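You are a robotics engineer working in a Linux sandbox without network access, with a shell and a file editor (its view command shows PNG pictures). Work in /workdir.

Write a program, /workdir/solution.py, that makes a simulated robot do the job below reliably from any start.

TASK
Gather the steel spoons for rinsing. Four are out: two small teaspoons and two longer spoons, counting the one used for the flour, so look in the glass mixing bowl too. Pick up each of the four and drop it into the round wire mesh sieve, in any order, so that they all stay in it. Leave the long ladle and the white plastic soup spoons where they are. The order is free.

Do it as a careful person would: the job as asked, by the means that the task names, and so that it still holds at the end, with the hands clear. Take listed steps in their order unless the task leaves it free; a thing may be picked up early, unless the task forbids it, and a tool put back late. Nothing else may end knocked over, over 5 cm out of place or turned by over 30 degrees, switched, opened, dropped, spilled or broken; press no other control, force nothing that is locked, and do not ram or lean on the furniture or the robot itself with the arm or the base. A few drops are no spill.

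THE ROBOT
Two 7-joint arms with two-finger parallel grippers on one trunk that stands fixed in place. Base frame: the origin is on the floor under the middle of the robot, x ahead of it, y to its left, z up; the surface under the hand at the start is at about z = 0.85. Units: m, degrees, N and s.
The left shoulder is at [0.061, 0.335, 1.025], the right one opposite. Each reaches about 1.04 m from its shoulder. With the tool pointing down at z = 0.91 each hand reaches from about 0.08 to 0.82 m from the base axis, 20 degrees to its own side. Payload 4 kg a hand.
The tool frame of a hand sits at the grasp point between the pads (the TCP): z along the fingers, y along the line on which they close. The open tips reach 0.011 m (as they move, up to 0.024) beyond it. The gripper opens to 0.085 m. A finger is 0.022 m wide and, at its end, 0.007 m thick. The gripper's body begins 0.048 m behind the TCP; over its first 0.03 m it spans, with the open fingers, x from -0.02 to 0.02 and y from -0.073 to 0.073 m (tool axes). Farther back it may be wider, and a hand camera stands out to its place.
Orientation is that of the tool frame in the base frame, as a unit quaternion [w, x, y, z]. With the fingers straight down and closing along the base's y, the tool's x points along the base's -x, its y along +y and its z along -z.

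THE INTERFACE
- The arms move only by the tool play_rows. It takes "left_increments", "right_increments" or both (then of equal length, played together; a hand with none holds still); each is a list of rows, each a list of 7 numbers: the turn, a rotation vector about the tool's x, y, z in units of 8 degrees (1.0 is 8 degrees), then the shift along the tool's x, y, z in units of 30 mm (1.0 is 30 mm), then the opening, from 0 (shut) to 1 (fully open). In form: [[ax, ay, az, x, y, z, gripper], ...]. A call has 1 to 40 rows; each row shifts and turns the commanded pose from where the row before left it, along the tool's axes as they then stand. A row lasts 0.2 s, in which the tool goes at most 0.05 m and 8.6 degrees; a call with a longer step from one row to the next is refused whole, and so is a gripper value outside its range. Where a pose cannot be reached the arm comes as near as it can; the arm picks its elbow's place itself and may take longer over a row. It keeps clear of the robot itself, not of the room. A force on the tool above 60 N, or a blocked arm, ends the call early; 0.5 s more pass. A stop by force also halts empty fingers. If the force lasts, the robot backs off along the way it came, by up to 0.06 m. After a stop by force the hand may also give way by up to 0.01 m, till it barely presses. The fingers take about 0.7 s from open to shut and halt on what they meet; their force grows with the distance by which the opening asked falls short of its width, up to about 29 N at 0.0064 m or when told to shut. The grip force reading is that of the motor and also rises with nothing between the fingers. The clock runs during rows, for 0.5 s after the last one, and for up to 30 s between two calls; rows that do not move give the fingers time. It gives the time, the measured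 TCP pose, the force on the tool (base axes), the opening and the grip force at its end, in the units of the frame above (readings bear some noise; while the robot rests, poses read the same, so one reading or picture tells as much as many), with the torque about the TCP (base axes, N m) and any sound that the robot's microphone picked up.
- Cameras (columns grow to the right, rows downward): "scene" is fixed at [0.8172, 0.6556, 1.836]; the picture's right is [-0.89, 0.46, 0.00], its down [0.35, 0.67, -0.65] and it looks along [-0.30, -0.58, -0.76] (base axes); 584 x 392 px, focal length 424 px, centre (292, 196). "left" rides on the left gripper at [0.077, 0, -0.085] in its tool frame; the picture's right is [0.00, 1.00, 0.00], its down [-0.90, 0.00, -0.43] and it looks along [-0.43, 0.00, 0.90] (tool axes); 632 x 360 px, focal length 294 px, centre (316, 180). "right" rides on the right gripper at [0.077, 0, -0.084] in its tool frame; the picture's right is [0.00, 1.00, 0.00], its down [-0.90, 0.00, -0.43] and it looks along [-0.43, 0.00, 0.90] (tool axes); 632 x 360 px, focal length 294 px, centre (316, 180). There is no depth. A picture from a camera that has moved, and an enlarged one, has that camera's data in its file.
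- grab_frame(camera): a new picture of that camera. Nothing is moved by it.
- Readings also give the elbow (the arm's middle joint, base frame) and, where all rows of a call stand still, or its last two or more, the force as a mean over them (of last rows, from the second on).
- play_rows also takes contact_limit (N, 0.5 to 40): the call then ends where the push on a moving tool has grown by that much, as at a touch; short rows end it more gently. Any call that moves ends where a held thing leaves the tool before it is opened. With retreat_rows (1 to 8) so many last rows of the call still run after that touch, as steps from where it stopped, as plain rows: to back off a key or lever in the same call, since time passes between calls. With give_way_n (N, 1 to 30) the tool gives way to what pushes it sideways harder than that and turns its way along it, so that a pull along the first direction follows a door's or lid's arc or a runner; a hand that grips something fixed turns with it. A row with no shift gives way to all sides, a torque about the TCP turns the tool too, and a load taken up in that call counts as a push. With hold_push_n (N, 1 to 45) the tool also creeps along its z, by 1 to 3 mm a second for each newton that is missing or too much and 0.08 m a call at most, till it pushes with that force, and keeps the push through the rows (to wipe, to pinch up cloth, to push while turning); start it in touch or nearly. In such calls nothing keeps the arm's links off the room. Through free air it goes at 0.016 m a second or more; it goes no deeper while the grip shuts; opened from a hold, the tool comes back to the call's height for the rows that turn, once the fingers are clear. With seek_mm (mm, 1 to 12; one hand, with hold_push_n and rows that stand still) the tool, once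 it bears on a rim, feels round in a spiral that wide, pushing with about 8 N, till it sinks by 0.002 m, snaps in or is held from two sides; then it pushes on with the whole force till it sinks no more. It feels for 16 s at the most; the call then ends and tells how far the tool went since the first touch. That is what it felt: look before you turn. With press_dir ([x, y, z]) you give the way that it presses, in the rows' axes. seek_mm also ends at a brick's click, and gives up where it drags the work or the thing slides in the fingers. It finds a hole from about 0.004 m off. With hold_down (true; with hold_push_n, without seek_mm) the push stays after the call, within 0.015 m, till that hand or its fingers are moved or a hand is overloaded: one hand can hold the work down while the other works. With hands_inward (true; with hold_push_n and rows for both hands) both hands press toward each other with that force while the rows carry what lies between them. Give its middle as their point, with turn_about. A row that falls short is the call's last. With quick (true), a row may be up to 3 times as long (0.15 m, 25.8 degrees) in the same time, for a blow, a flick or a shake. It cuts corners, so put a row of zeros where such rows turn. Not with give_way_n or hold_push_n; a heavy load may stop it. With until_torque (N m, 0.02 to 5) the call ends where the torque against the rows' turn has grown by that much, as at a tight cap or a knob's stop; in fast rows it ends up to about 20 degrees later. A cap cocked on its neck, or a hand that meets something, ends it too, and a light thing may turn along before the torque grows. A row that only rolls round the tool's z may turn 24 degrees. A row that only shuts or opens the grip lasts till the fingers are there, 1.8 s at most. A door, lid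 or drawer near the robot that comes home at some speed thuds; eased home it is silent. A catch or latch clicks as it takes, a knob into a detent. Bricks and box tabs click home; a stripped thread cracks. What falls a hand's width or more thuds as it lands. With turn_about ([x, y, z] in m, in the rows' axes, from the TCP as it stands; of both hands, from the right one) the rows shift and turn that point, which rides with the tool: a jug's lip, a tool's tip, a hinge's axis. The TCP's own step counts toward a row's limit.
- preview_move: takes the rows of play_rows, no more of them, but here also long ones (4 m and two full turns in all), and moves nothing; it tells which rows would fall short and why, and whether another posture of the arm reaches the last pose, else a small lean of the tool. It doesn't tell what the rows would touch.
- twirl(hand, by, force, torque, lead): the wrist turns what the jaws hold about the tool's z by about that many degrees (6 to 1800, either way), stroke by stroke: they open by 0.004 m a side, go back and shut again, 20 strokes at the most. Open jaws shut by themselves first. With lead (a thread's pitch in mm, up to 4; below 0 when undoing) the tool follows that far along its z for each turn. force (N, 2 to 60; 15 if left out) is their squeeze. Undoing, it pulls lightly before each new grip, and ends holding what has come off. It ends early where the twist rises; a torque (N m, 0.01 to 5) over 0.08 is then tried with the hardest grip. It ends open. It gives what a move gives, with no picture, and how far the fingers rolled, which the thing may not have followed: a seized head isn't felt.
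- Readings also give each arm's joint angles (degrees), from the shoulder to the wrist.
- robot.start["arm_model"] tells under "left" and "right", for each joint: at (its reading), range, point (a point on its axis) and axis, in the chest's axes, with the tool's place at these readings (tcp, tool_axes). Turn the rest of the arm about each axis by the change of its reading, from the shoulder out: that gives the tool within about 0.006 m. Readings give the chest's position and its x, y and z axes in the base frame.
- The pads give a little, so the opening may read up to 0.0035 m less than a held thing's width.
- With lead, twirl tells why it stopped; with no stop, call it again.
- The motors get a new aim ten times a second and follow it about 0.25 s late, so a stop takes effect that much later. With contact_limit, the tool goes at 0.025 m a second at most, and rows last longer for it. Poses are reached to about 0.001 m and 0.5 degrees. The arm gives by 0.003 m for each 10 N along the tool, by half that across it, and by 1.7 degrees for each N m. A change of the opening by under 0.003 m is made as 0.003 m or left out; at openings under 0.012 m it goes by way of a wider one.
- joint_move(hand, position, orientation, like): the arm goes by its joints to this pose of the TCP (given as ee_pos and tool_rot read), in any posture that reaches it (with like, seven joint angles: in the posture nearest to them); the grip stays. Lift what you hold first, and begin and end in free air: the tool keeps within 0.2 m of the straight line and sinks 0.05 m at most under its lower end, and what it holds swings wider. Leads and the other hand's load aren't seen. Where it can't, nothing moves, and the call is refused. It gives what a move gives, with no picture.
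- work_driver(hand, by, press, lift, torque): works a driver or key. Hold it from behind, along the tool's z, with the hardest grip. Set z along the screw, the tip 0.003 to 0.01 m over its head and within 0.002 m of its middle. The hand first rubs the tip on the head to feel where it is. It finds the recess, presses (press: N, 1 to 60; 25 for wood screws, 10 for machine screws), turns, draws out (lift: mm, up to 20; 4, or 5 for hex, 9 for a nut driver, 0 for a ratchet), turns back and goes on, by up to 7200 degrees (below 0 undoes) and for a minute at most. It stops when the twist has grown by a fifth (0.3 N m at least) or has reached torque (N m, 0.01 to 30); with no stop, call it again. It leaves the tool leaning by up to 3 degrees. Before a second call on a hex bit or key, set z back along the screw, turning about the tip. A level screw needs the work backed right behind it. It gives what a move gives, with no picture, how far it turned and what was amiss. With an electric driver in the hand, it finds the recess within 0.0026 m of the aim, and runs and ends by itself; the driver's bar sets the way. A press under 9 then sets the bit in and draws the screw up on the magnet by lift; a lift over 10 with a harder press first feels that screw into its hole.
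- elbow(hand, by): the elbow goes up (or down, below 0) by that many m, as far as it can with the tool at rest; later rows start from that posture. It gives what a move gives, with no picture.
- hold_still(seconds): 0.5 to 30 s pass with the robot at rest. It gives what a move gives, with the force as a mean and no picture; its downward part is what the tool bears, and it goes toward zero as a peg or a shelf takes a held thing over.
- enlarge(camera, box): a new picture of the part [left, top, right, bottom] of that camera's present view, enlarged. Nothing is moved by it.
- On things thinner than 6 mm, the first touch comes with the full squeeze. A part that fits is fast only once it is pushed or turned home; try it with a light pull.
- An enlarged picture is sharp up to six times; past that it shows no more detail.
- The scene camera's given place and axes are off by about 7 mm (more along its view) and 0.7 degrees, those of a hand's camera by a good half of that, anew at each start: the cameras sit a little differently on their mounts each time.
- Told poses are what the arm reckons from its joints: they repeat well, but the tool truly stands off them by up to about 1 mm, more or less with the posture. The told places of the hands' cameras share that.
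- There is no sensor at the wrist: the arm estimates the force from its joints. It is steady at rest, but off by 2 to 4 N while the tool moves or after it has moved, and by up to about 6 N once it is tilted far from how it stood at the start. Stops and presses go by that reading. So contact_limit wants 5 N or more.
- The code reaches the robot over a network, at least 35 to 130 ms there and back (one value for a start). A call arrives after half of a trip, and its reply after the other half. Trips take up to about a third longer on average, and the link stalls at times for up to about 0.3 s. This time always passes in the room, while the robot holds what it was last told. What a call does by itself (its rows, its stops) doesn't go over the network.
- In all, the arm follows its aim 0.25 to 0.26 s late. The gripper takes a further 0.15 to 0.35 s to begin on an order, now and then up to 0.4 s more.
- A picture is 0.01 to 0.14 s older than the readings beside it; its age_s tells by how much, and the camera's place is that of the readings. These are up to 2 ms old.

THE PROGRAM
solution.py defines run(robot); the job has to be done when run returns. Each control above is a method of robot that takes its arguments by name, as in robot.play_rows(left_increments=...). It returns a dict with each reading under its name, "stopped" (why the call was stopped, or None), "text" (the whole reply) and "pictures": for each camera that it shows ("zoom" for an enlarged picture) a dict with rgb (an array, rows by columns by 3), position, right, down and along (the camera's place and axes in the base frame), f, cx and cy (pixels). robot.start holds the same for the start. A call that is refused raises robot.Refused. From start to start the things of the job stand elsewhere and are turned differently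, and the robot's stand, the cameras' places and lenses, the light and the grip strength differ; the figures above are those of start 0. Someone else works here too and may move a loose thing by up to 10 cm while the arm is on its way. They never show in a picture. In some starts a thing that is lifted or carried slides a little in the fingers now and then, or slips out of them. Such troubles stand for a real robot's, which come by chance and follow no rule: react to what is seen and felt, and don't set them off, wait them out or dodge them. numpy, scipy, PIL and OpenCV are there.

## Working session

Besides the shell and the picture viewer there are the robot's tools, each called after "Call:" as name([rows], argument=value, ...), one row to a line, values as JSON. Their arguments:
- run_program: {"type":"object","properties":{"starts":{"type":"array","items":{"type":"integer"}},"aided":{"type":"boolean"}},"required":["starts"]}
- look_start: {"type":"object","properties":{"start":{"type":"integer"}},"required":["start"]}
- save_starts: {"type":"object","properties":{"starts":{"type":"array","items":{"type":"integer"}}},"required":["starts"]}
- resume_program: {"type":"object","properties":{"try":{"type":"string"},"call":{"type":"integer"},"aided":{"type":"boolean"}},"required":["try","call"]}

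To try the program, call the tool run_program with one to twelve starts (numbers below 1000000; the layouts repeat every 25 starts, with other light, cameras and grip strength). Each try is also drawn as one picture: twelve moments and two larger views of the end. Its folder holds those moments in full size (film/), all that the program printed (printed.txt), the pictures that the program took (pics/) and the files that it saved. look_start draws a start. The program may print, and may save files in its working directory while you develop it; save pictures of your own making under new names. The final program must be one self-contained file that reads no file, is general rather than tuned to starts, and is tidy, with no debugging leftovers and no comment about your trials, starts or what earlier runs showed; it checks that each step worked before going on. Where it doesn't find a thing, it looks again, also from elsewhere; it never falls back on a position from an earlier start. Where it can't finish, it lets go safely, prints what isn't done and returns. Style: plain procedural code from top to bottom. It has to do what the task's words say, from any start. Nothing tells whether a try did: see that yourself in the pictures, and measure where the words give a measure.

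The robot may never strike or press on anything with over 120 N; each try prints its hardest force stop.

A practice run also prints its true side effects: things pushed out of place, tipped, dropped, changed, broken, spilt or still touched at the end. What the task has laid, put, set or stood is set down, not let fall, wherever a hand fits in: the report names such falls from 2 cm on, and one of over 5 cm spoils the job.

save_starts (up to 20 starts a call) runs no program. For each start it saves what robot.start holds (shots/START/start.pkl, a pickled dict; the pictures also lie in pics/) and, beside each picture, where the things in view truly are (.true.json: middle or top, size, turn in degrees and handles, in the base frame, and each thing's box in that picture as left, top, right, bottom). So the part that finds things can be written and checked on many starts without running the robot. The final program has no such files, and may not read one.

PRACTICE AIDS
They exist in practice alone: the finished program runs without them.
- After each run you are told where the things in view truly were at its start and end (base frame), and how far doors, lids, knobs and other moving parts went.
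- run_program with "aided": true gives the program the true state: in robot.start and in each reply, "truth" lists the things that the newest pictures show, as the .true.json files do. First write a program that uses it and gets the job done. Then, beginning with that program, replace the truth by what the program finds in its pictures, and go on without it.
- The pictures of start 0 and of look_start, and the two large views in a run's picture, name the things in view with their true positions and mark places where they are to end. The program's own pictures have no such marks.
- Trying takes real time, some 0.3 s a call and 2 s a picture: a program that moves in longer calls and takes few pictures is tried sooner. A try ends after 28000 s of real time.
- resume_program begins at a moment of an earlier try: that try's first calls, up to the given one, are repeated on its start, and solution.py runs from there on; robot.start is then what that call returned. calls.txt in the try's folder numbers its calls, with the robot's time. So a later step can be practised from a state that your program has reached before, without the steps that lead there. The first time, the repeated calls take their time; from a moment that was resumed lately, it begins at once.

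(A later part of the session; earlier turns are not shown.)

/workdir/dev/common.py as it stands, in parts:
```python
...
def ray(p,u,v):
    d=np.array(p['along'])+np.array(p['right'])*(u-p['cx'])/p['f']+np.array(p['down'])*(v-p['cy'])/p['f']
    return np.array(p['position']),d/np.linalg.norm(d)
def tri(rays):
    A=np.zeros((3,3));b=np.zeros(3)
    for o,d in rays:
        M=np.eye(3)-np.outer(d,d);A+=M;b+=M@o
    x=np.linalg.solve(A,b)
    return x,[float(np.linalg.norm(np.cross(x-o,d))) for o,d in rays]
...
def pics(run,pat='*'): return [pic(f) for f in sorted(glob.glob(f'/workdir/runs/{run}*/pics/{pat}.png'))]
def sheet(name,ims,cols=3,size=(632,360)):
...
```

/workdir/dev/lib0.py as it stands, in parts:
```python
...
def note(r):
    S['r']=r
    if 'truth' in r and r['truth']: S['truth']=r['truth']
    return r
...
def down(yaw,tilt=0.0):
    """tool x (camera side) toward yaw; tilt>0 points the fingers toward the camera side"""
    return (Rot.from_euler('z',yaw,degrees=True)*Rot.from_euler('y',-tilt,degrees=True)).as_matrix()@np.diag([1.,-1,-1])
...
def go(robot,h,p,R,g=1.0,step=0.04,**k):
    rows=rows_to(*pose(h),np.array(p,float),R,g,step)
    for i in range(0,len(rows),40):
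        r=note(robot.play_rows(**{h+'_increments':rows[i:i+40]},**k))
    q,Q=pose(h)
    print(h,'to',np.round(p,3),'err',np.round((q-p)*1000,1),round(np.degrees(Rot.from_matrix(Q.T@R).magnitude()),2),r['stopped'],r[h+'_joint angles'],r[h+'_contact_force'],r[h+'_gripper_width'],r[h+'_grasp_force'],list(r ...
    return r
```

View /workdir/out/a.png

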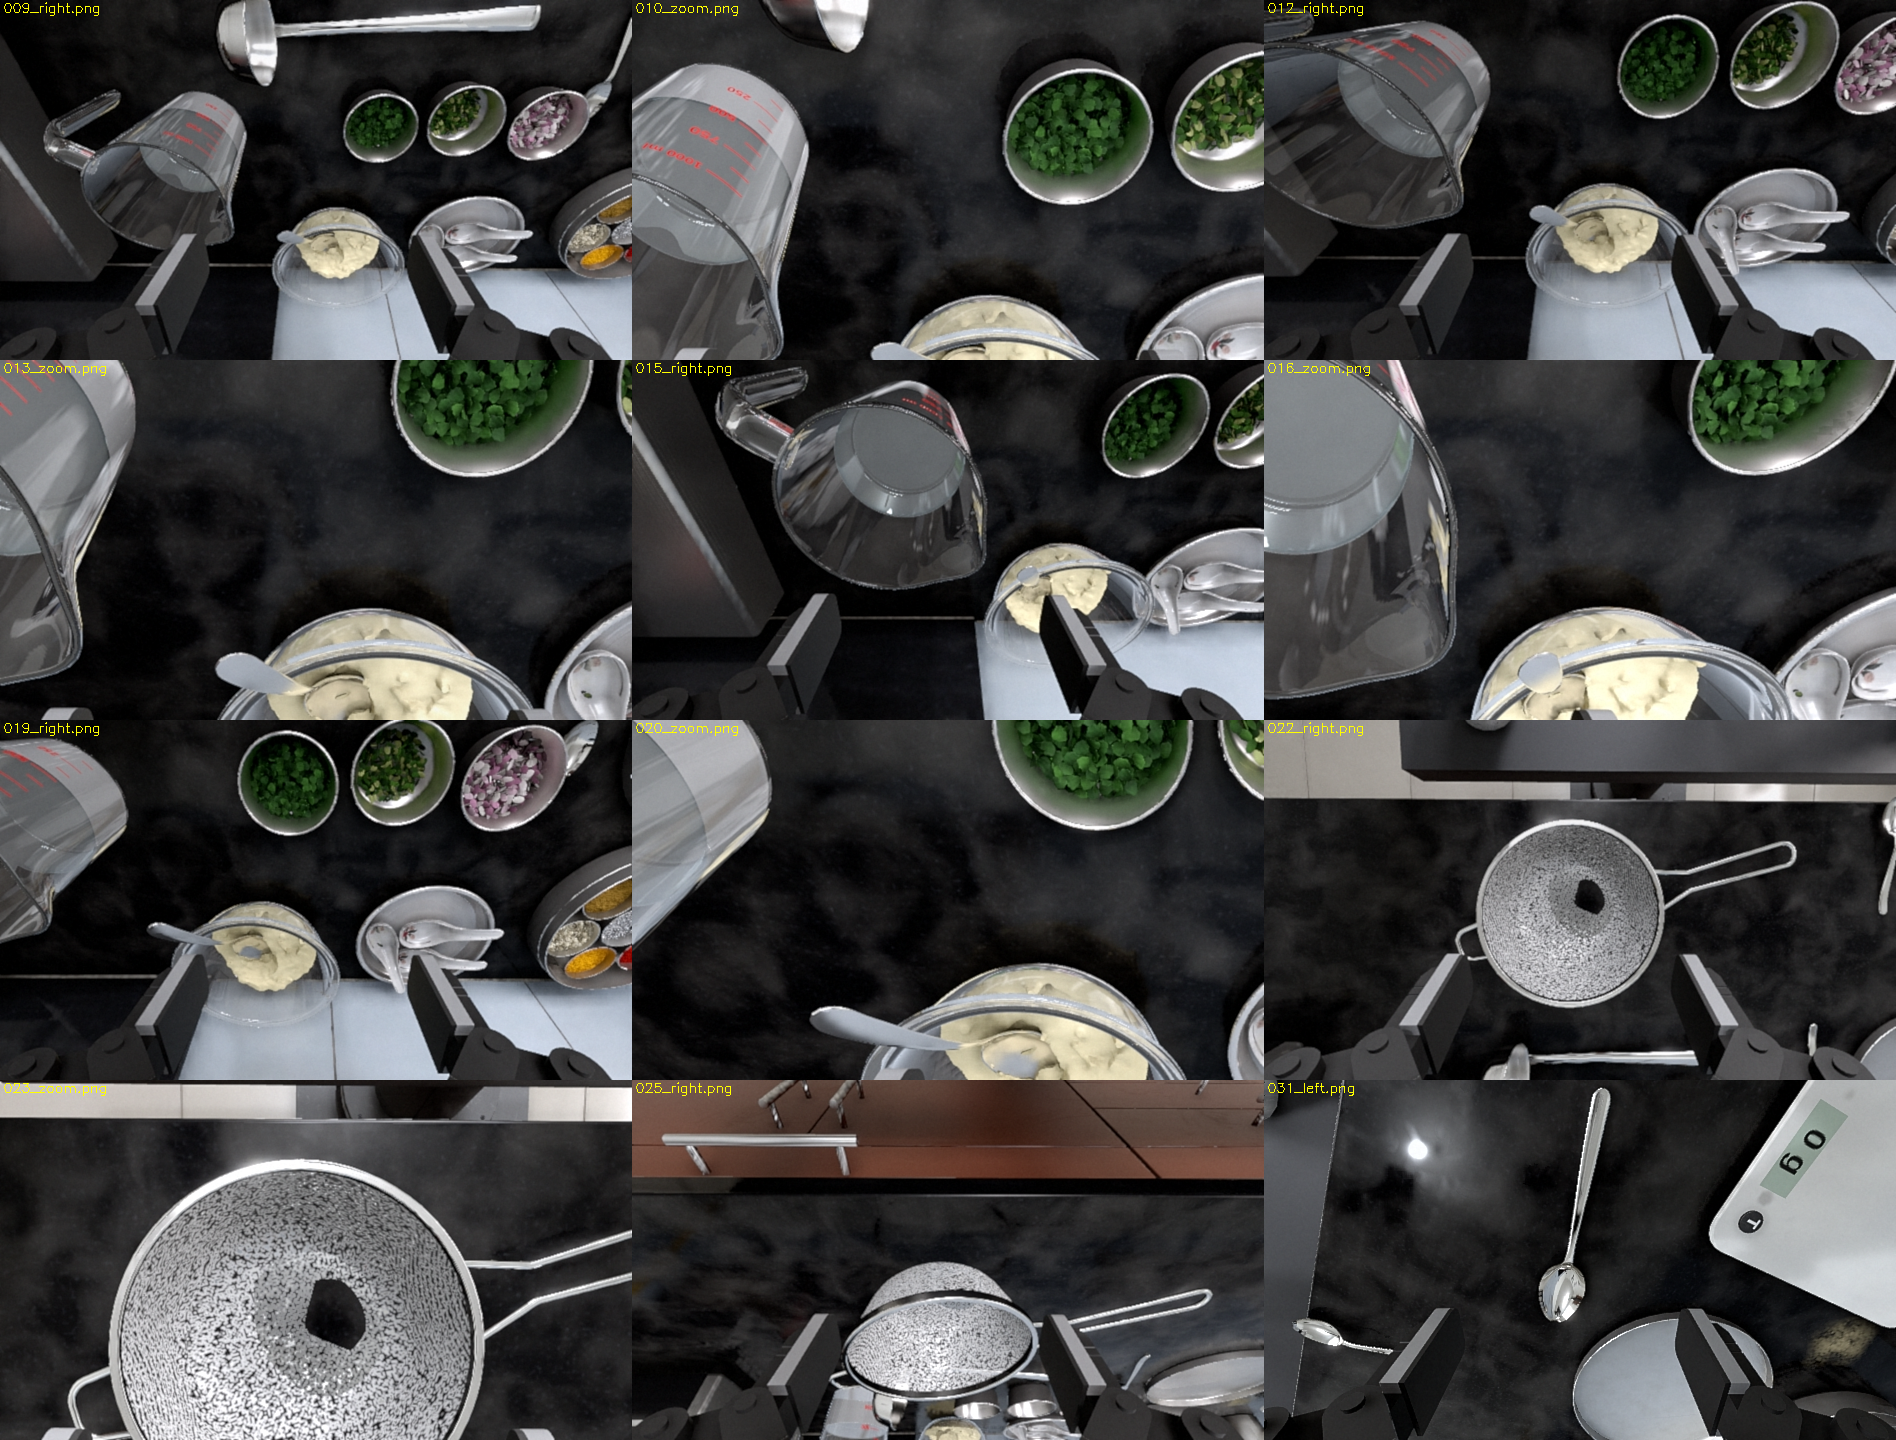

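```bash
cd /workdir; cat > dev/m1.py <<'E'
import sys; sys.path.insert(0,'dev')
from common import *
from scipy.optimize import least_squares
from scipy.ndimage import map_coordinates
P={os.path.basename(p['name'])[:-4]:p for p in pics('004')}
print('tip',tri([ray(P['013_zoom'],217,303),ray(P['020_zoom'],179,297)]))
print('tip',tri([ray(P['013_zoom'],217,303),ray(P['020_zoom'],179,297),ray(P['009_right'],277,236)]))
print('sieve handle end',tri([ray(P['022_right'],530,132),ray(P['025_right'],578,217),ray(P['000_right'],430,2)][:2]))
print('sieve hook end',tri([ray(P['022_right'],192,222),ray(P['025_right'],199,294)]))
def proj(p,X):
    d=X-p['position']; z=d@p['along']
    return np.stack([p['cx']+p['f']*(d@p['right'])/z,p['cy']+p['f']*(d@p['down'])/z],-1)
pts={'022_right':[(306,100),(211,192),(306,286),(401,192)],'025_right':[(211,268),(405,256),(310,318),(305,215)],'000_right':[(139,30),(348,20),(245,138)]}
a=np.linspace(0,2*np.pi,2000)
def circ(q):
    X=np.stack([q[3]*np.cos(a),q[3]*np.sin(a),q[3]*(q[4]*np.cos(a)+q[5]*np.sin(a))],-1)+q[:3]; return X
def res(q):
    return [np.linalg.norm(proj(P[k],circ(q))-u,axis=1).min() for k,v in pts.items() for u in v]
r=least_squares(res,[.36,-.2,.93,.085,0,0],x_scale=[.01]*4+[.1]*2); print(r.x,r.fun)
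ims=[]
for k in ['022_right','025_right','000_right','006_right','000_scene','000_left']:
    im=P[k]['rgb'].copy()
    for u in proj(P[k],circ(r.x))[::30]: cv2.circle(im,tuple(int(round(x)) for x in u),1,(255,0,0),-1)
    ims.append(im)
sheet('a',ims)
E
python3 dev/m1.py
```

```text
tip (array([ 0.75063592, -0.26098   ,  0.95820545]), [0.00012801011592932846, 0.00012801011592925956])
tip (array([ 0.75209877, -0.26212026,  0.95697548]), [0.000914419380945405, 0.0001732032086001595, 0.0010415710151933523])
sieve handle end (array([0.29719384, 0.01909208, 0.90407956]), [0.0008493519175471232, 0.0008493519175471473])
sieve hook end (array([ 0.38405995, -0.31502881,  0.9322682 ]), [0.0006787076787830343, 0.0006787076787832084])
[ 0.35923719 -0.20386042  0.92690005  0.0898014   0.04947354 -0.15736769] [0.178515   0.29037406 1.83727249 0.83617905 0.03350817 0.98170887
 0.52266223 0.08974722 0.29719434 0.35803204 1.52129243]
```

View /workdir/out/a.png

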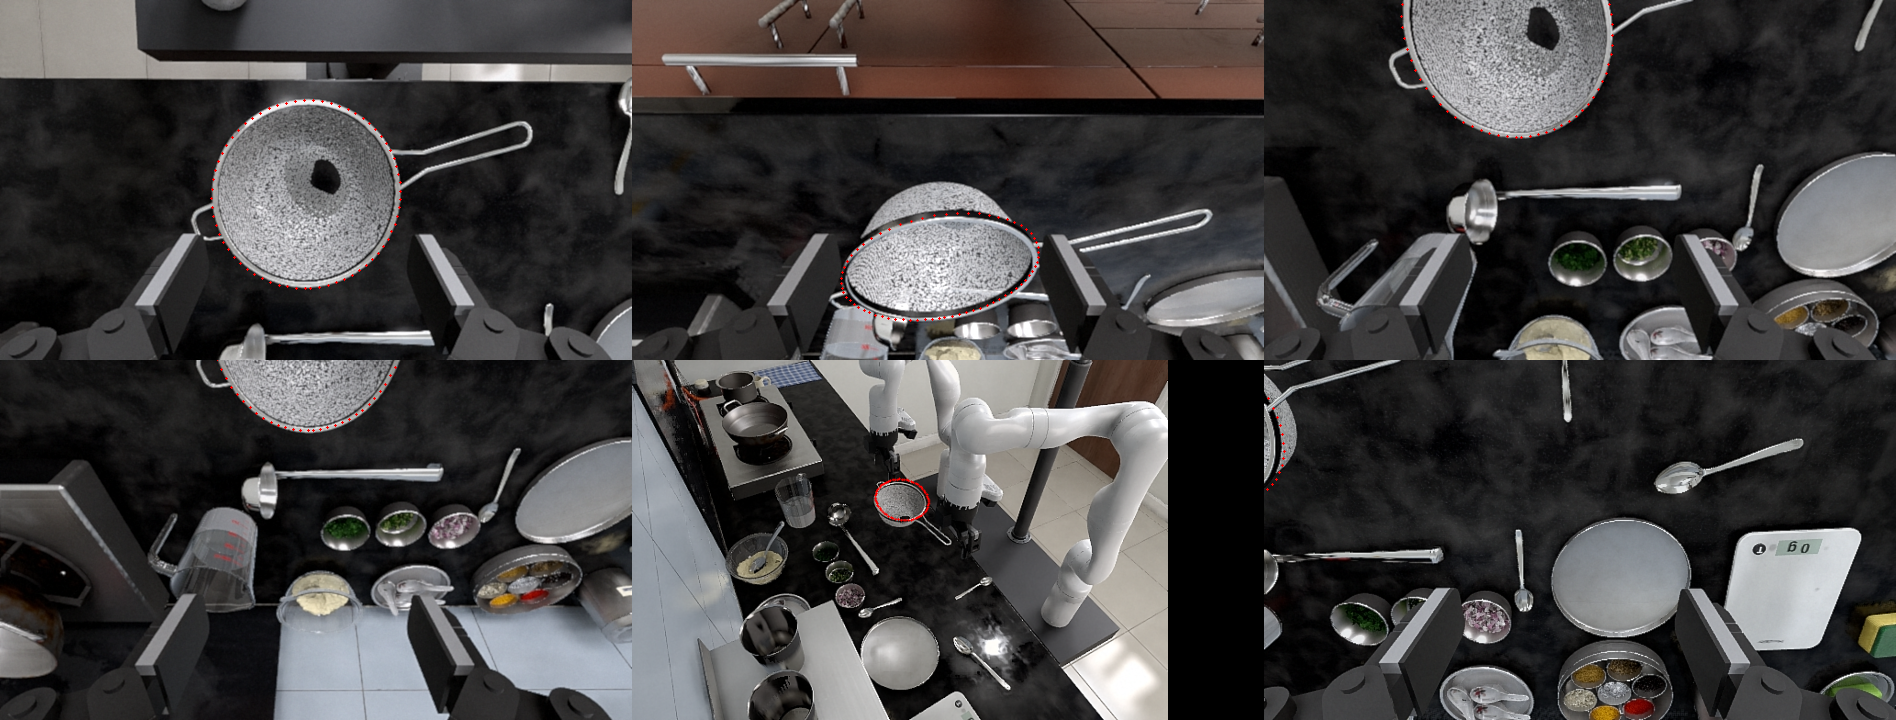

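```bash
cd /workdir; cat dev/lib0.py > solution.py; cat >> solution.py <<'E'
def look(robot,h,zoom=None):
    r=robot.grab_frame(camera=h)
    if zoom: r=robot.enlarge(camera=h,box=zoom)
def run(robot):
    note(robot.start)
    for y in (-120,-60,0): go(robot,'left',[0.45,0.2,1.1],down(y))
    for y in (120,60,0,-60,-90): go(robot,'right',[0.45,-0.15,1.1],down(y))
    go(robot,'left',[0.45,0.12,1.05],down(0))
    go(robot,'right',[0.45,-0.2,1.1],down(0))
    go(robot,'right',[0.45,-0.2,1.1],down(90))
    go(robot,'right',[0.45,-0.05,1.02],down(90,90))
    look(robot,'right',[158,0,474,240])
    go(robot,'left',[0.45,0.12,1.05],down(0),0.0)
    look(robot,'right',[158,0,474,240])
    go(robot,'left',[0.45,0.14,1.05],down(-90),0.35)
    look(robot,'right',[158,0,474,240])
    go(robot,'left',[0.4,0.4,1.15],down(0),0.35)
    go(robot,'right',[0.5,-0.15,1.1],down(28,30))
    go(robot,'right',[0.70,-0.20,1.1],down(28,35))
    look(robot,'right')
    go(robot,'right',[0.74,-0.32,1.1],down(28,35))
    look(robot,'right')
    go(robot,'right',[0.74,-0.27,1.05],down(28,20))
    look(robot,'right')
    go(robot,'right',[0.76,-0.255,1.01],down(28,15),0.4)
    look(robot,'right')
    robot.enlarge(camera='scene',box=[100,80,240,240])
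E
```

```text
(no output)
```

Call:
run_program(starts=[0])

```text
start 0: the program ran to its end; ended at 43 s after 31 calls; force stops 0; side effects: none; picture: runs/005_start0/film.png
truly, at the start (base frame, m): teaspoon middle [0.297, 0.18, 0.857], turned -177.0 degrees; sieve middle [0.34, -0.139, 0.896], turned 106.0 degrees; teaspoon middle [0.58, 0.11, 0.857], turned 0.0 degrees; spoon middle [0.416, 0.386, 0.859], turned -74.0 degrees; steel tablespoon middle [0.818, -0.217, 0.905], turned -152.0 degrees; ladle middle [0.55, -0.15, 0.894], turned -86.0 degrees; chopped coriander bowl middle [0.655, -0.14, 0.868], turned -90.0 degrees; chopped green chilli bowl middle [0.645, -0.045, 0.868], turned -90.0 degrees; spice box lid middle [0.595, 0.26, 0.857], turned -90.0 degrees; measuring jug middle [0.665, -0.365, 0.922], turned -125.0 degrees; chopped onion bowl middle [0.65, 0.05, 0.868], turned -90.0 degrees; kitchen scale tare button middle [0.532, 0.451, 0.869], slid to -0.0 (shut 0.0, open 0.002)
truly, at the end (base frame, m): teaspoon middle [0.297, 0.18, 0.857], turned -177.0 degrees; sieve middle [0.34, -0.139, 0.896], turned 106.0 degrees; teaspoon middle [0.58, 0.11, 0.857], turned 0.0 degrees; spoon middle [0.416, 0.386, 0.859], turned -74.0 degrees; steel tablespoon middle [0.818, -0.217, 0.905], turned -152.0 degrees; measuring jug middle [0.665, -0.365, 0.922], turned -125.0 degrees; glass mixing bowl middle [0.852, -0.181, 0.89], turned -90.0 degrees; chopped coriander bowl middle [0.655, -0.14, 0.868], turned -90.0 degrees; ladle middle [0.55, -0.15, 0.894], turned -86.0 degrees; chopped green chilli bowl middle [0.645, -0.045, 0.868], turned -90.0 degrees; used soup spoon middle [0.879, -0.017, 0.869], turned 24.0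 degrees; kitchen scale tare button middle [0.532, 0.451, 0.869], slid to -0.0 (shut 0.0, open 0.002); small steel plate middle [0.852, 0.024, 0.86], turned -90.0 degrees; soup spoon middle [0.835, 0.05, 0.869], turned 104.0 degrees; soup spoon middle [0.886, 0.048, 0.869], turned 100.0 degrees; chopped onion bowl middle [0.65, 0.05, 0.868], turned -90.0 degrees
truly, parts that move: kitchen scale tare button slides from 0 (shut) to 2 (open) mm: -0 at the start, -0 to -0 on the way, -0 at the end
0853 0.0 [] 4.3
left to [0.45 0.2  1.1 ] err [-0.2  0.  -0.1] 0.16 None [23.6, 13.2, 7.1, 81.3, -1.7, 85.5, -16.5] [1.0, -0.1, 1.1] 0.0853 0.0 [] 6.4
right to [ 0.45 -0.15  1.1 ] err [-0.6  0.3 -0.1] 0.2 None [12.4, 17.0, -17.4, 77.2, 5.0, 86.7, 90.5] [-0.9, -0.8, -1.9] 0.0853 0.1 [] 8.6
right to [ 0.45 -0.15  1.1 ] err [ 0.4  0.  -0.1] 0.23 None [19.2, 16.3, -7.7, 77.4, 2.4, 86.4, 33.2] [0.0, 1.2, -1.2] 0.0853 0.0 [] 10.7
right to [ 0.45 -0.15  1.1 ] err [ 0.3 -0.4  0.2] 0.16 None [25.6, 16.0, 1.6, 77.6, -0.5, 86.4, -24.2] [0.7, -0.2, -1.5] 0.0853 0.0 [] 12.8
right to [ 0.45 -0.15  1.1 ] err [ 0.7  0.1 -0.1] 0.3 None [32.2, 16.1, 10.7, 77.7, -2.9, 86.7, -81.9] [1.1, 0.9, 0.2] 0.0853 0.1 [] 15.1
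right to [ 0.45 -0.15  1.1 ] err [-1.   0.2 -0.2] 0.42 None [35.6, 15.7, 15.2, 78.4, -4.2, 86.3, -110.2] [-1.0, 0.7, 0.7] 0.0853 0.1 [] 16.4
left to [0.45 0.12 1.05] err [-0.2 -0.2 -0.2] 0.51 None [31.3, 18.8, 4.0, 82.9, -0.9, 78.5, -27.5] [-2.4, 1.4, 1.0] 0.0853 0.1 [] 17.7
right to [ 0.45 -0.2   1.1 ] err [0.2 0.1 0.4] 0.11 None [20.5, 13.4, 3.0, 81.1, -0.7, 85.6, -17.6] [-0.8, 0.8, -1.2] 0.0853 0.0 [] 20.6
right to [ 0.45 -0.2   1.1 ] err [-0.4  0.6  0. ] 0.23 None [12.8, 13.6, -7.3, 81.0, 1.8, 85.4, 70.1] [-1.1, 0.0, -0.8] 0.0853 0.1 [] 23.6
right to [ 0.45 -0.05  1.02] err [0.  0.5 0.3] 0.19 None [-19.6, 48.1, -21.6, 117.3, -80.8, 76.3, 161.4] [1.5, 1.8, -2.4] 0.0853 0.2 [] 26.5
left to [0.45 0.12 1.05] err [ 0.   0.2 -0.8] 0.34 None [30.8, 18.7, 4.0, 83.1, -1.5, 78.3, -26.9] [-0.8, 0.3, 0.8] 0.0 23.1 [] 27.9
left to [0.45 0.14 1.05] err [-0.2 -0.1  1. ] 0.49 None [18.4, 17.7, -10.1, 84.7, 3.1, 77.5, 61.6] [1.8, 0.4, 1.7] 0.0299 0.0 [] 30.9
left to [0.4  0.4  1.15] err [-0.2 -0.5  0. ] 0.28 None [-1.0, 4.3, 12.2, 83.0, -1.1, 92.9, 13.0] [1.7, -1.3, 2.4] 0.0299 0.0 [] 33.9
right to [ 0.5  -0.15  1.1 ] err [ 0.  -1.  -0.1] 0.14 None [0.7, 3.0, -19.4, 101.4, -4.4, 46.2, 10.5] [-0.9, 1.0, 0.2] 0.0853 0.1 [] 37.6
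right to [ 0.7 -0.2  1.1] err [ 0.3 -1.1  0.5] 0.18 None [-4.7, 25.9, -16.2, 74.4, -5.9, 47.7, 22.9] [-1.2, 1.2, -2.5] 0.0853 0.0 [] 39.3
right to [ 0.74 -0.32  1.1 ] err [-1.2  1.   0.2] 0.26 None [-17.7, 31.8, -18.1, 65.2, -10.5, 54.4, 36.3] [0.0, -0.1, -2.2] 0.0853 0.0 [] 40.7
right to [ 0.74 -0.27  1.05] err [ 0.1 -0.5 -0.7] 0.35 None [-3.7, 40.8, -11.2, 50.6, -0.6, 70.7, 24.4] [0.4, -0.9, -0.2] 0.0853 0.0 [] 41.8
right to [ 0.76  -0.255  1.01 ] err [-0.2  0.  -0.2] 0.27 None [0.2, 49.1, -9.3, 40.0, 1.2, 77.4, 22.2] [-1.3, 0.7, 0.3] 0.0339 0.0 [] 43.3
```

```bash
cd /workdir; python3 -c "
import sys; sys.path.insert(0,'dev')
from common import *
P=[p for p in pics('005') if '000_' not in p['name']]
print([os.path.basename(p['name']) for p in P])
sheet('a',[P[i] for i in (0,2,4,6,7,8,9,10)])
"
```

```text
['017_right.png', '018_zoom.png', '020_right.png', '021_zoom.png', '023_right.png', '024_zoom.png', '030_right.png', '032_right.png', '034_right.png', '036_right.png', '037_zoom.png']
```

View /workdir/out/a.png

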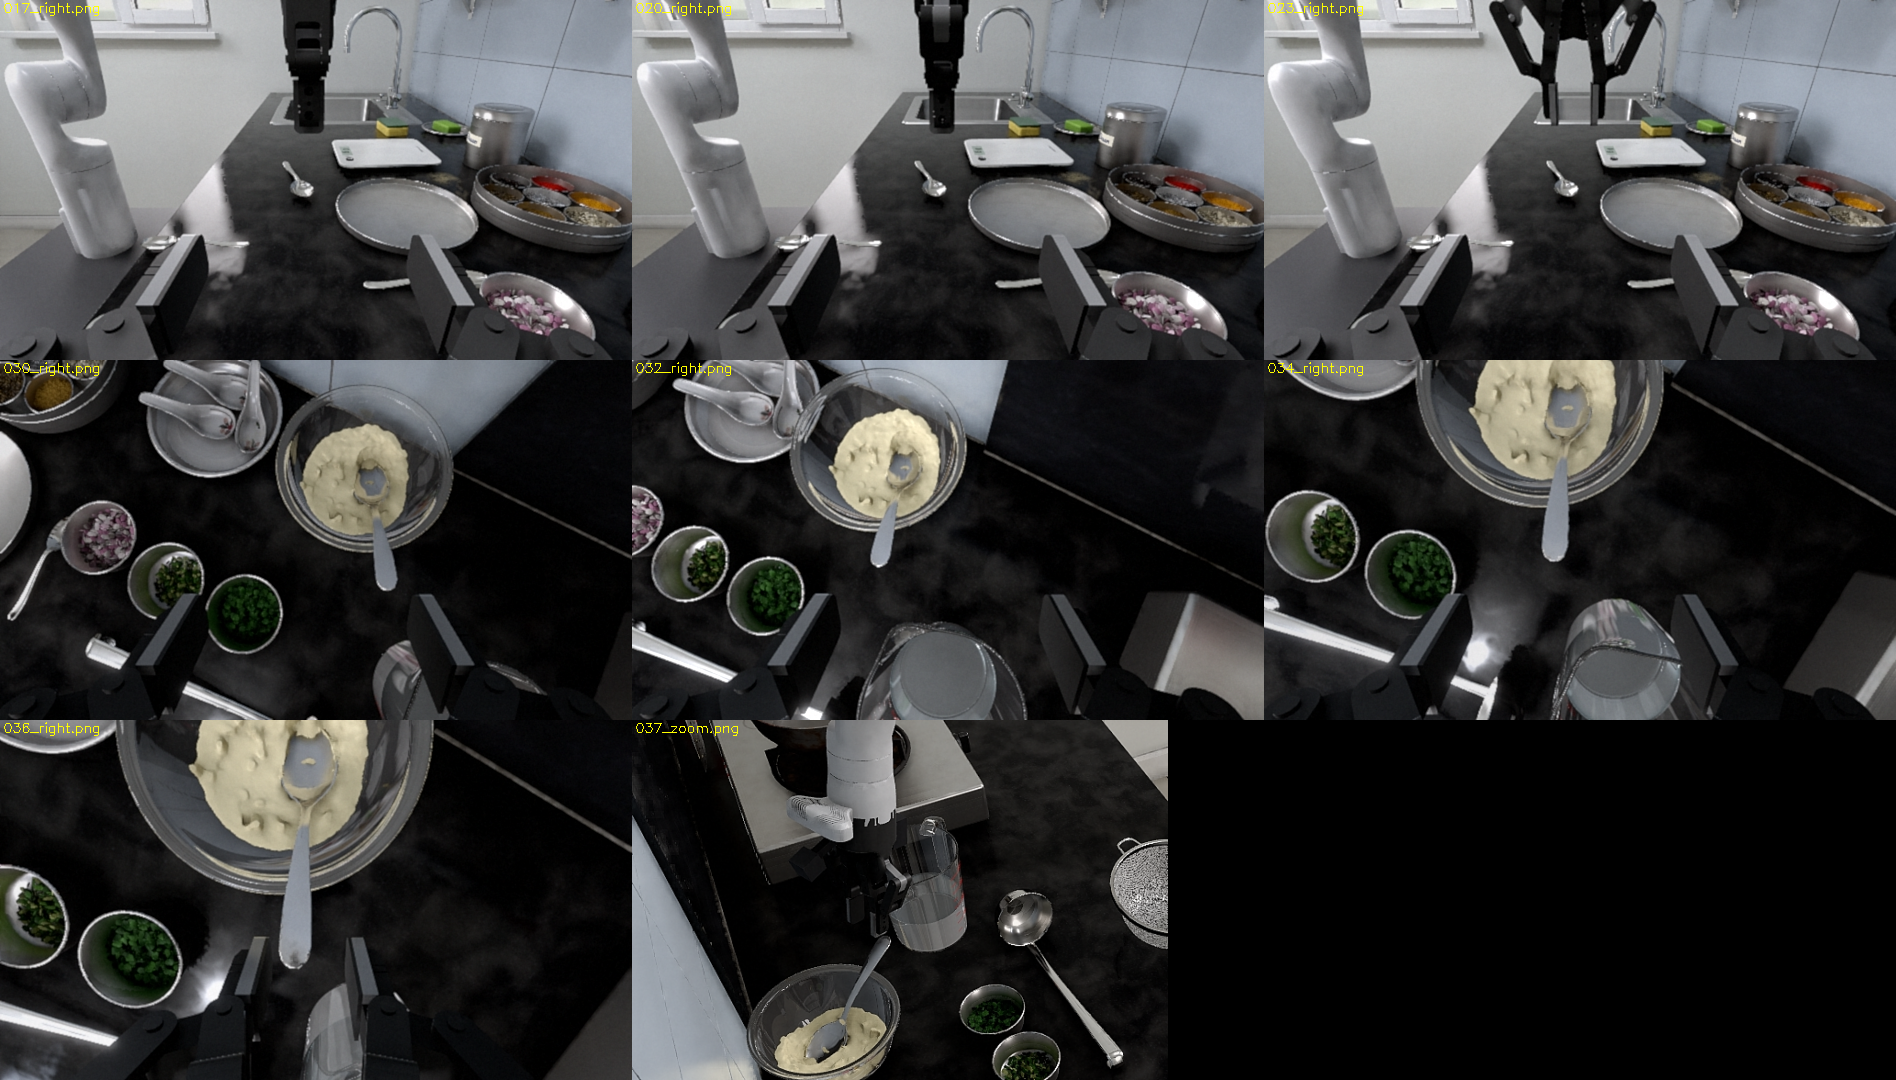

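```bash
cd /workdir; cat >> dev/common.py <<'E'
def proj(p,X):
    d=np.asarray(X,float)-p['position']; z=d@p['along']
    return np.stack([p['cx']+p['f']*(d@p['right'])/z,p['cy']+p['f']*(d@p['down'])/z],-1)
def named(run): return {os.path.basename(p['name'])[:-4]:p for p in pics(run)}
E
cat > dev/m2.py <<'E'
import sys; sys.path.insert(0,'dev')
from common import *
P=named('005')
a,b,c,d=P['030_right'],P['032_right'],P['034_right'],P['036_right']
print('tip',tri([ray(a,388,230),ray(b,246,207),ray(c,290,201),ray(d,293,248)]))
print('neck',tri([ray(a,374,148),ray(b,264,135),ray(c,299,88),ray(d,306,90)]))
print('bowl tip',tri([ray(a,371,104),ray(b,275,91),ray(c,305,23),ray(d,311,2)]))
print('spout',tri([ray(b,276,264),ray(c,323,284)]))
Q=named('004')
print('spout',tri([ray(Q['012_right'],195,210),ray(Q['015_right'],350,208),ray(Q['009_right'],232,237)]))
def at_y(p,u,v,y):
    o,dd=ray(p,u,v); return o+dd*(y-o[1])/dd[1]
print('closed tip',at_y(P['020_right'],309,133,0.12-0.007)-[.45,.12,1.0492])
print('0.35 tip',at_y(P['023_right'],291,124,0.14-.011)-[.45,.14,1.051],at_y(P['023_right'],337,124,0.14-.011)-[.45,.14,1.051])
for uv in ((284,124),(294,124),(280,84),(257,70),(227,8),(310,38)): print(uv,(at_y(P['023_right'],*uv,0.14-.011)-[.45,.14,1.051]).round(4))
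sheet('a',[P['018_zoom'],P['021_zoom'],P['024_zoom']])
E
python3 dev/m2.py
```

```text
tip (array([ 0.74138274, -0.25039723,  0.95739217]), [0.0008928776537670687, 0.00034294073875278477, 0.0006190583072162537, 0.00047851593871214333])
neck (array([ 0.82298904, -0.21082081,  0.88874484]), [0.0019593799674617945, 0.0034046966654784974, 0.0011650872250188052, 0.002815366159356209])
bowl tip (array([ 0.88788864, -0.18170967,  0.85282459]), [0.0004827047074237717, 0.0014669788894439454, 0.0019916152120307592, 0.0030529269263089858])
spout (array([ 0.71147646, -0.29570928,  0.97756532]), [0.003746855478383583, 0.0037468554783836533])
spout (array([ 0.7149329 , -0.29825847,  0.99593509]), [0.0009991281301585085, 0.00025111319156181607, 0.0007641109971134482])
closed tip [-0.00582639 -0.007      -0.02481224]
0.35 tip [-0.02251633 -0.011      -0.02288341] [ 0.01944469 -0.011      -0.02299417]
(284, 124) [-0.0289 -0.011  -0.0229]
(294, 124) [-0.0198 -0.011  -0.0229]
(280, 84) [-0.0306 -0.011   0.0121]
(257, 70) [-0.0494 -0.011   0.0235]
(227, 8) [-0.0687 -0.011   0.0689]
(310, 38) [-0.0044 -0.011   0.0477]
```

```bash
cd /workdir; cat > dev/lib1.py <<'E'
import numpy as np, cv2, pickle
from scipy.spatial.transform import Rotation as Rot
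SH={'left':np.array([.061,.335,1.025]),'right':np.array([.061,-.335,1.025])}
S={}
def wrap(a): return (a+180)%360-180
def hv(a): return np.array([np.cos(np.radians(a)),np.sin(np.radians(a)),0])
def ang(v): return np.degrees(np.arctan2(v[1],v[0]))
def meas(h):
    r=S['r']; w,x,y,z=r[h+'_tool_rot']
    return np.array(r[h+'_ee_pos']),Rot.from_quat([x,y,z,w]).as_matrix()
def frame(h,p,yaw,tilt):
    R=(Rot.from_euler('z',yaw,degrees=True)*Rot.from_euler('y',-tilt,degrees=True)).as_matrix()@np.diag([1.,-1,-1])
    arm=p-SH[h]; n=np.cross(R[:,2],arm); n/=np.linalg.norm(n)
    for i in range(120):
        d=np.linalg.norm(arm-0.31*R[:,2])
        if 0.262<=d<=0.715: break
        R=Rot.from_rotvec(n*np.radians(.5 if d>0.5 else -.5)).as_matrix()@R
    return R
def init(robot):
    S['r']=robot.start
    for h in SH:
        p,R=meas(h)
        S[h]=dict(p=p,R=R,yaw=-180. if h=='left' else 180.,tilt=0.,g=1.)
def go(robot,h,p,yaw=None,tilt=None,g=None,step=0.04,wait=0,**k):
    c=S[h]; p=np.array(p,float)
    yaw=c['yaw'] if yaw is None else yaw; tilt=c['tilt'] if tilt is None else tilt; g=c['g'] if g is None else g
    az=ang(p-SH[h]); near=c['yaw']+wrap(yaw-c['yaw'])
    yaw=near if abs(near-az)<184 else az+wrap(yaw-az)
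    n=int(max(1,np.ceil(np.linalg.norm(p-c['p'])/step),np.ceil(np.hypot(yaw-c['yaw'],tilt-c['tilt'])/7)))
    rows=[]; p0,R0=c['p'],c['R']
    for t in np.arange(1,n+1)/n:
        p1=c['p']+(p-c['p'])*t; R1=frame(h,p1,c['yaw']+(yaw-c['yaw'])*t,c['tilt']+(tilt-c['tilt'])*t)
        rv=Rot.from_matrix(R0.T@R1).as_rotvec(); m=int(np.degrees(np.linalg.norm(rv))//8.4)+1
        for i in range(m):
            rows.append([float(v) for v in (*(np.degrees(rv)/8/m),*(R0.T@(p1-p0)/m/.03),g)]); R0=R0@Rot.from_rotvec(rv/m).as_matrix()
        p0=p1
    rows+=[[0,0,0,0,0,0,g]]*wait
    for i in range(0,len(rows),40):
        r=S['r']=robot.play_rows(**{h+'_increments':rows[i:i+40]},**k)
        if r['stopped']: break
    q,Q=meas(h)
    print(h[0],np.round(p,3),round(yaw),round(tilt),'err',np.round((q-p)*1000,1),round(np.degrees(Rot.from_matrix(Q.T@R0).magnitude()),2),r['stopped'],np.round(r[h+'_joint angles']).astype(int).tolist(),r[h+'_contact_force'],r[h+'_gripper_width'],r[h+'_grasp_force'],r['clock'],[l for l in r['text'].split('\n') if 'sound' in l or 'heard' in l])
    c.update(p=p,R=R0,yaw=yaw,tilt=tilt,g=g)
    if r['stopped'] or np.linalg.norm(q-p)>.005:
        print(r['text'][:300] if r['stopped'] else 'short')
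        c.update(p=q,R=Q,yaw=yaw+wrap(ang(Q[:,0])-yaw))
    return r
def look(robot,h,tag=''):
    r=robot.grab_frame(camera=h)
    S['truth']=r['truth']
    print('  look',tag,[(t['name'],t['centre'],t['yaw'],t['tilt']) for t in r['truth'] if t['name'] in ('teaspoon','spoon','steel tablespoon','sieve')])
    S.setdefault('log',[]).append(dict(tag=tag,hand=h,pic=r['pictures'][h],truth=r['truth'],pose=meas(h),width=S['r'][h+'_gripper_width']))
    for t in r['truth']:
        if t['name']=='sieve': S['sieve']=t
    return r
E
cat dev/lib1.py > solution.py; cat >> solution.py <<'E'
def sieve():
    t=S['sieve']; c=np.array(t['centre'])-0.069*hv(t['yaw']); c[2]=0.928
    return c,t['yaw']
def place(robot,h,phi,yaw,tilt,low,name):
    """low: the spoon's bowl tip in the tool frame"""
    for i in range(2):
        c,_=sieve()
        tip=np.array([c[0],c[1],0.875])-0.025*hv(phi)
        p=tip-frame(h,c,yaw,tilt)@low
        p=tip-frame(h,p,yaw,tilt)@low
        r=go(robot,h,p+[0,0,0.12],yaw,tilt)
        if r['stopped']: return
        look(robot,h,'over '+name)
        if np.linalg.norm(sieve()[0]-c)<.005: break
    go(robot,h,p+[0,0,.04]); r=go(robot,h,p,contact_limit=6)
    look(robot,h,'low '+name)
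    go(robot,h,p,g=0.35,wait=3)
    look(robot,h,'let '+name)
    go(robot,h,p+[0,0,.15])
    look(robot,h,'after '+name)
def run(robot):
    init(robot); S['sieve']=[t for t in robot.start['truth'] if t['name']=='sieve'][0]
    go(robot,'left',[.27,.40,1.2],0,30); look(robot,'left','survey')
    go(robot,'right',[.27,-.25,1.2],0,30); look(robot,'right','survey')
    go(robot,'right',[.40,-.1,1.2],0,25); look(robot,'right','survey')
    go(robot,'right',[.25,-.62,1.15],0,0)
    go(robot,'left',[.40,.15,1.2],0,25); look(robot,'left','survey')
    todo=[t for t in robot.start['truth']+S['truth'] if t['name'] in ('teaspoon','spoon')]
    todo=list({(t['name'],round(t['centre'][0],2),round(t['centre'][1],2)):t for t in todo}.values())
    todo.sort(key=lambda t:t['name']=='spoon')
    h='left'
    for k,t in enumerate(todo[:3]):
      for attempt in range(3):
        for i in range(3):
            d=hv(t['yaw']+180); p=np.array(t['centre'])+0.01*d; p[2]=0.8755
            go(robot,h,p+[0,0,.14],t['yaw']+180,0,1.0); look(robot,h,'hover '+t['name'])
            u=min([x for x in S['truth'] if x['name']==t['name']]+[dict(t,centre=[9,9,9])],key=lambda x:np.linalg.norm(np.subtract(x['centre'],t['centre'])))
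            if u['centre'][0]==9: break
            mv=np.linalg.norm(np.subtract(u['centre'],t['centre'])); t=u
            if mv<.004: break
        go(robot,h,p+[0,0,.025],g=0.35); look(robot,h,'near '+t['name'])
        go(robot,h,p,contact_limit=6)
        go(robot,h,p,g=0)
        r=go(robot,h,p+[0,0,.05]); look(robot,h,'held '+t['name'])
        if r['stopped'] or r[h+'_gripper_width']<.001: continue
        r=go(robot,h,p+[0,0,.14])
        if r['stopped']: continue
        phi=ang(sieve()[0]-SH[h])+(-40,40,0)[k]
        place(robot,h,phi,phi,35,np.array([-(t['size'][0]/2+.01),0,.018]),t['name'])
        if S[h]['g']>0: break
    go(robot,'left',[.3,.55,1.15],0,0,1.0)
    h='right'
    go(robot,h,[.45,-.3,1.15],20,20)
    go(robot,h,[.70,-.18,1.12],26,35); look(robot,h,'bowl')
    go(robot,h,[.72,-.32,1.12],26,35); look(robot,h,'bowl')
    t=[t for t in S['truth'] if t['name']=='steel tablespoon'][0]
    tip=np.array(t['centre'])+[-.072,-.039,.0525]
    grip=tip+0.024*(hv(26)*np.cos(np.radians(35))-[0,0,np.sin(np.radians(35))])
    R=frame(h,grip+[0,0,.012],26,12); p=grip-0.014*R[:,2]
    go(robot,h,p+[-.01,0,.1],26,20); look(robot,h,'hover flour')
    go(robot,h,p-R[:,2]*.035,26,12,0.45); look(robot,h,'near flour')
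    go(robot,h,p,contact_limit=6); look(robot,h,'at flour')
    go(robot,h,p,g=0); look(robot,h,'shut flour')
    low=S[h]['R'].T@(tip+0.19*(hv(26)*np.cos(np.radians(30))-[0,0,.5])-p); print('low',low)
    go(robot,h,p+[-.005,0,.06],26,20); look(robot,h,'held flour')
    go(robot,h,p+[-.02,0,.12],26,30); look(robot,h,'held flour')
    place(robot,h,200,20,10,low,'flour')
    c,_=sieve()
    go(robot,h,[c[0]-.04,c[1],1.12],0,25,1.0); look(robot,h,'end')
    pickle.dump(S['log'],open('log.pkl','wb'))
E
```

```text
(no output)
```

Call:
run_program(starts=[0], aided=true)

```text
start 0: the program ran to its end; ended at 121 s after 92 calls; force stops 0; side effects: none; picture: runs/006_start0/film.png
truly, at the start (base frame, m): teaspoon middle [0.297, 0.18, 0.857], turned -177.0 degrees; sieve middle [0.34, -0.139, 0.896], turned 106.0 degrees; teaspoon middle [0.58, 0.11, 0.857], turned 0.0 degrees; spoon middle [0.416, 0.386, 0.859], turned -74.0 degrees; steel tablespoon middle [0.818, -0.217, 0.905], turned -152.0 degrees; ladle middle [0.55, -0.15, 0.894], turned -86.0 degrees; chopped coriander bowl middle [0.655, -0.14, 0.868], turned -90.0 degrees; chopped green chilli bowl middle [0.645, -0.045, 0.868], turned -90.0 degrees; spice box lid middle [0.595, 0.26, 0.857], turned -90.0 degrees; measuring jug middle [0.665, -0.365, 0.922], turned -125.0 degrees; chopped onion bowl middle [0.65, 0.05, 0.868], turned -90.0 degrees; kitchen scale tare button middle [0.532, 0.451, 0.869], slid to -0.0 (shut 0.0, open 0.002)
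truly, at the end (base frame, m): teaspoon middle [0.354, -0.22, 0.891], turned 79.0 degrees; sieve middle [0.339, -0.138, 0.896], turned 106.0 degrees; teaspoon middle [0.368, -0.207, 0.889], turned 164.0 degrees; spoon middle [0.379, -0.224, 0.913], turned 114.0 degrees; steel tablespoon middle [0.306, -0.198, 0.91], turned -141.0 degrees; ladle middle [0.55, -0.15, 0.894], turned -86.0 degrees; kitchen scale tare button middle [0.532, 0.451, 0.869], slid to -0.0 (shut 0.0, open 0.002); chopped coriander bowl middle [0.655, -0.14, 0.868], turned -90.0 degrees; kitchen scale middle [0.615, 0.51, 0.859], turned -87.0 degrees; measuring jug middle [0.665, -0.365, 0.922], turned -125.0 degrees; chopped green chilli bowl middle [0.645, -0.045, 0.868], turned -90.0 degrees
truly, parts that move: kitchen scale tare button slides from 0 (shut) to 2 (open) mm: -0 at the start, -0 to -0 on the way, -0 at the end; big burner knob turns from 0 (shut) to 170 (open) degrees: 0 at the start, 0 to 0 on the way, 0 at the end
[ 0.741 -0.249  1.077] 26 30 err [ 0.   0.7 -0.8] 0.14 None [-15, 37, -34, 62, 13, 57, 13] [-0.9, 0.5, -1.2] 0.0165 28.8 109.4 []
  look held flour [('teaspoon', [0.353, -0.22, 0.891], 81.0, 35), ('sieve', [0.34, -0.139, 0.896], 106.0, 0), ('teaspoon', [0.368, -0.206, 0.889], 162.0, 31), ('spoon', [0.374, -0.221, 0.912], 115.0, 36), ('steel tablespoon', [0.812, -0.213, 1.048], -151.0, 10)]
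r [ 0.247 -0.246  1.095] 20 10 err [-0.4  1.5 -0.5] 0.34 None [-29, -28, -26, 115, -16, 82, 26] [-0.5, 0.5, -1.4] 0.0165 28.4 112.6 []
  look over flour [('teaspoon', [0.353, -0.22, 0.891], 81.0, 35), ('sieve', [0.34, -0.139, 0.896], 106.0, 0), ('teaspoon', [0.368, -0.206, 0.889], 162.0, 31), ('spoon', [0.374, -0.221, 0.912], 115.0, 36), ('steel tablespoon', [0.306, -0.222, 1.041], -156.0, 22)]
r [ 0.247 -0.246  1.015] 20 10 err [0.7 1.2 0.1] 0.24 None [-30, -26, -31, 128, -18, 66, 28] [0.1, 0.1, 0.5] 0.0165 28.7 113.8 []
r [ 0.247 -0.246  0.975] 20 10 err [-0.   1.4 -0. ] 0.49 None [-30, -23, -34, 134, -19, 57, 27] [-0.1, 0.0, 0.7] 0.0165 28.9 115.9 []
  look low flour [('teaspoon', [0.361, -0.223, 0.891], 85.0, 34), ('sieve', [0.347, -0.141, 0.902], 106.0, 9), ('teaspoon', [0.374, -0.209, 0.888], 164.0, 36), ('spoon', [0.39, -0.227, 0.908], 119.0, 34), ('steel tablespoon', [0.316, -0.219, 0.937], -154.0, 19)]
r [ 0.247 -0.246  0.975] 20 10 err [-0.2  0.5  0.3] 0.23 None [-31, -23, -35, 134, -19, 57, 26] [0.8, 0.1, -1.0] 0.0296 0.0 117.7 []
  look let flour [('teaspoon', [0.354, -0.22, 0.892], 79.0, 36), ('sieve', [0.339, -0.138, 0.896], 106.0, 0), ('teaspoon', [0.368, -0.207, 0.889], 164.0, 41), ('spoon', [0.379, -0.224, 0.913], 114.0, 38), ('steel tablespoon', [0.306, -0.197, 0.91], -141.0, 12)]
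r [ 0.247 -0.246  1.125] 20 10 err [ 0.6  0.9 -0.3] 0.14 None [-28, -27, -25, 109, -15, 87, 25] [-0.1, -0.5, 0.6] 0.0296 0.1 119.1 []
  look after flour [('teaspoon', [0.354, -0.22, 0.891], 79.0, 36), ('sieve', [0.339, -0.138, 0.896], 106.0, 0), ('teaspoon', [0.368, -0.207, 0.889], 164.0, 40), ('spoon', [0.379, -0.224, 0.913], 114.0, 38), ('steel tablespoon', [0.306, -0.198, 0.91], -141.0, 12)]
r [ 0.318 -0.204  1.12 ] 0 25 err [ 0.4  0.5 -0.5] 0.12 None [-40, -34, -38, 112, -22, 70, 5] [-0.2, -1.1, -2.8] 0.0847 0.0 120.6 []
  look end [('teaspoon', [0.354, -0.22, 0.891], 79.0, 36), ('sieve', [0.339, -0.138, 0.896], 106.0, 0), ('teaspoon', [0.368, -0.207, 0.889], 164.0, 40), ('spoon', [0.379, -0.224, 0.913], 114.0, 38), ('steel tablespoon', [0.306, -0.198, 0.91], -141.0, 12)]
```

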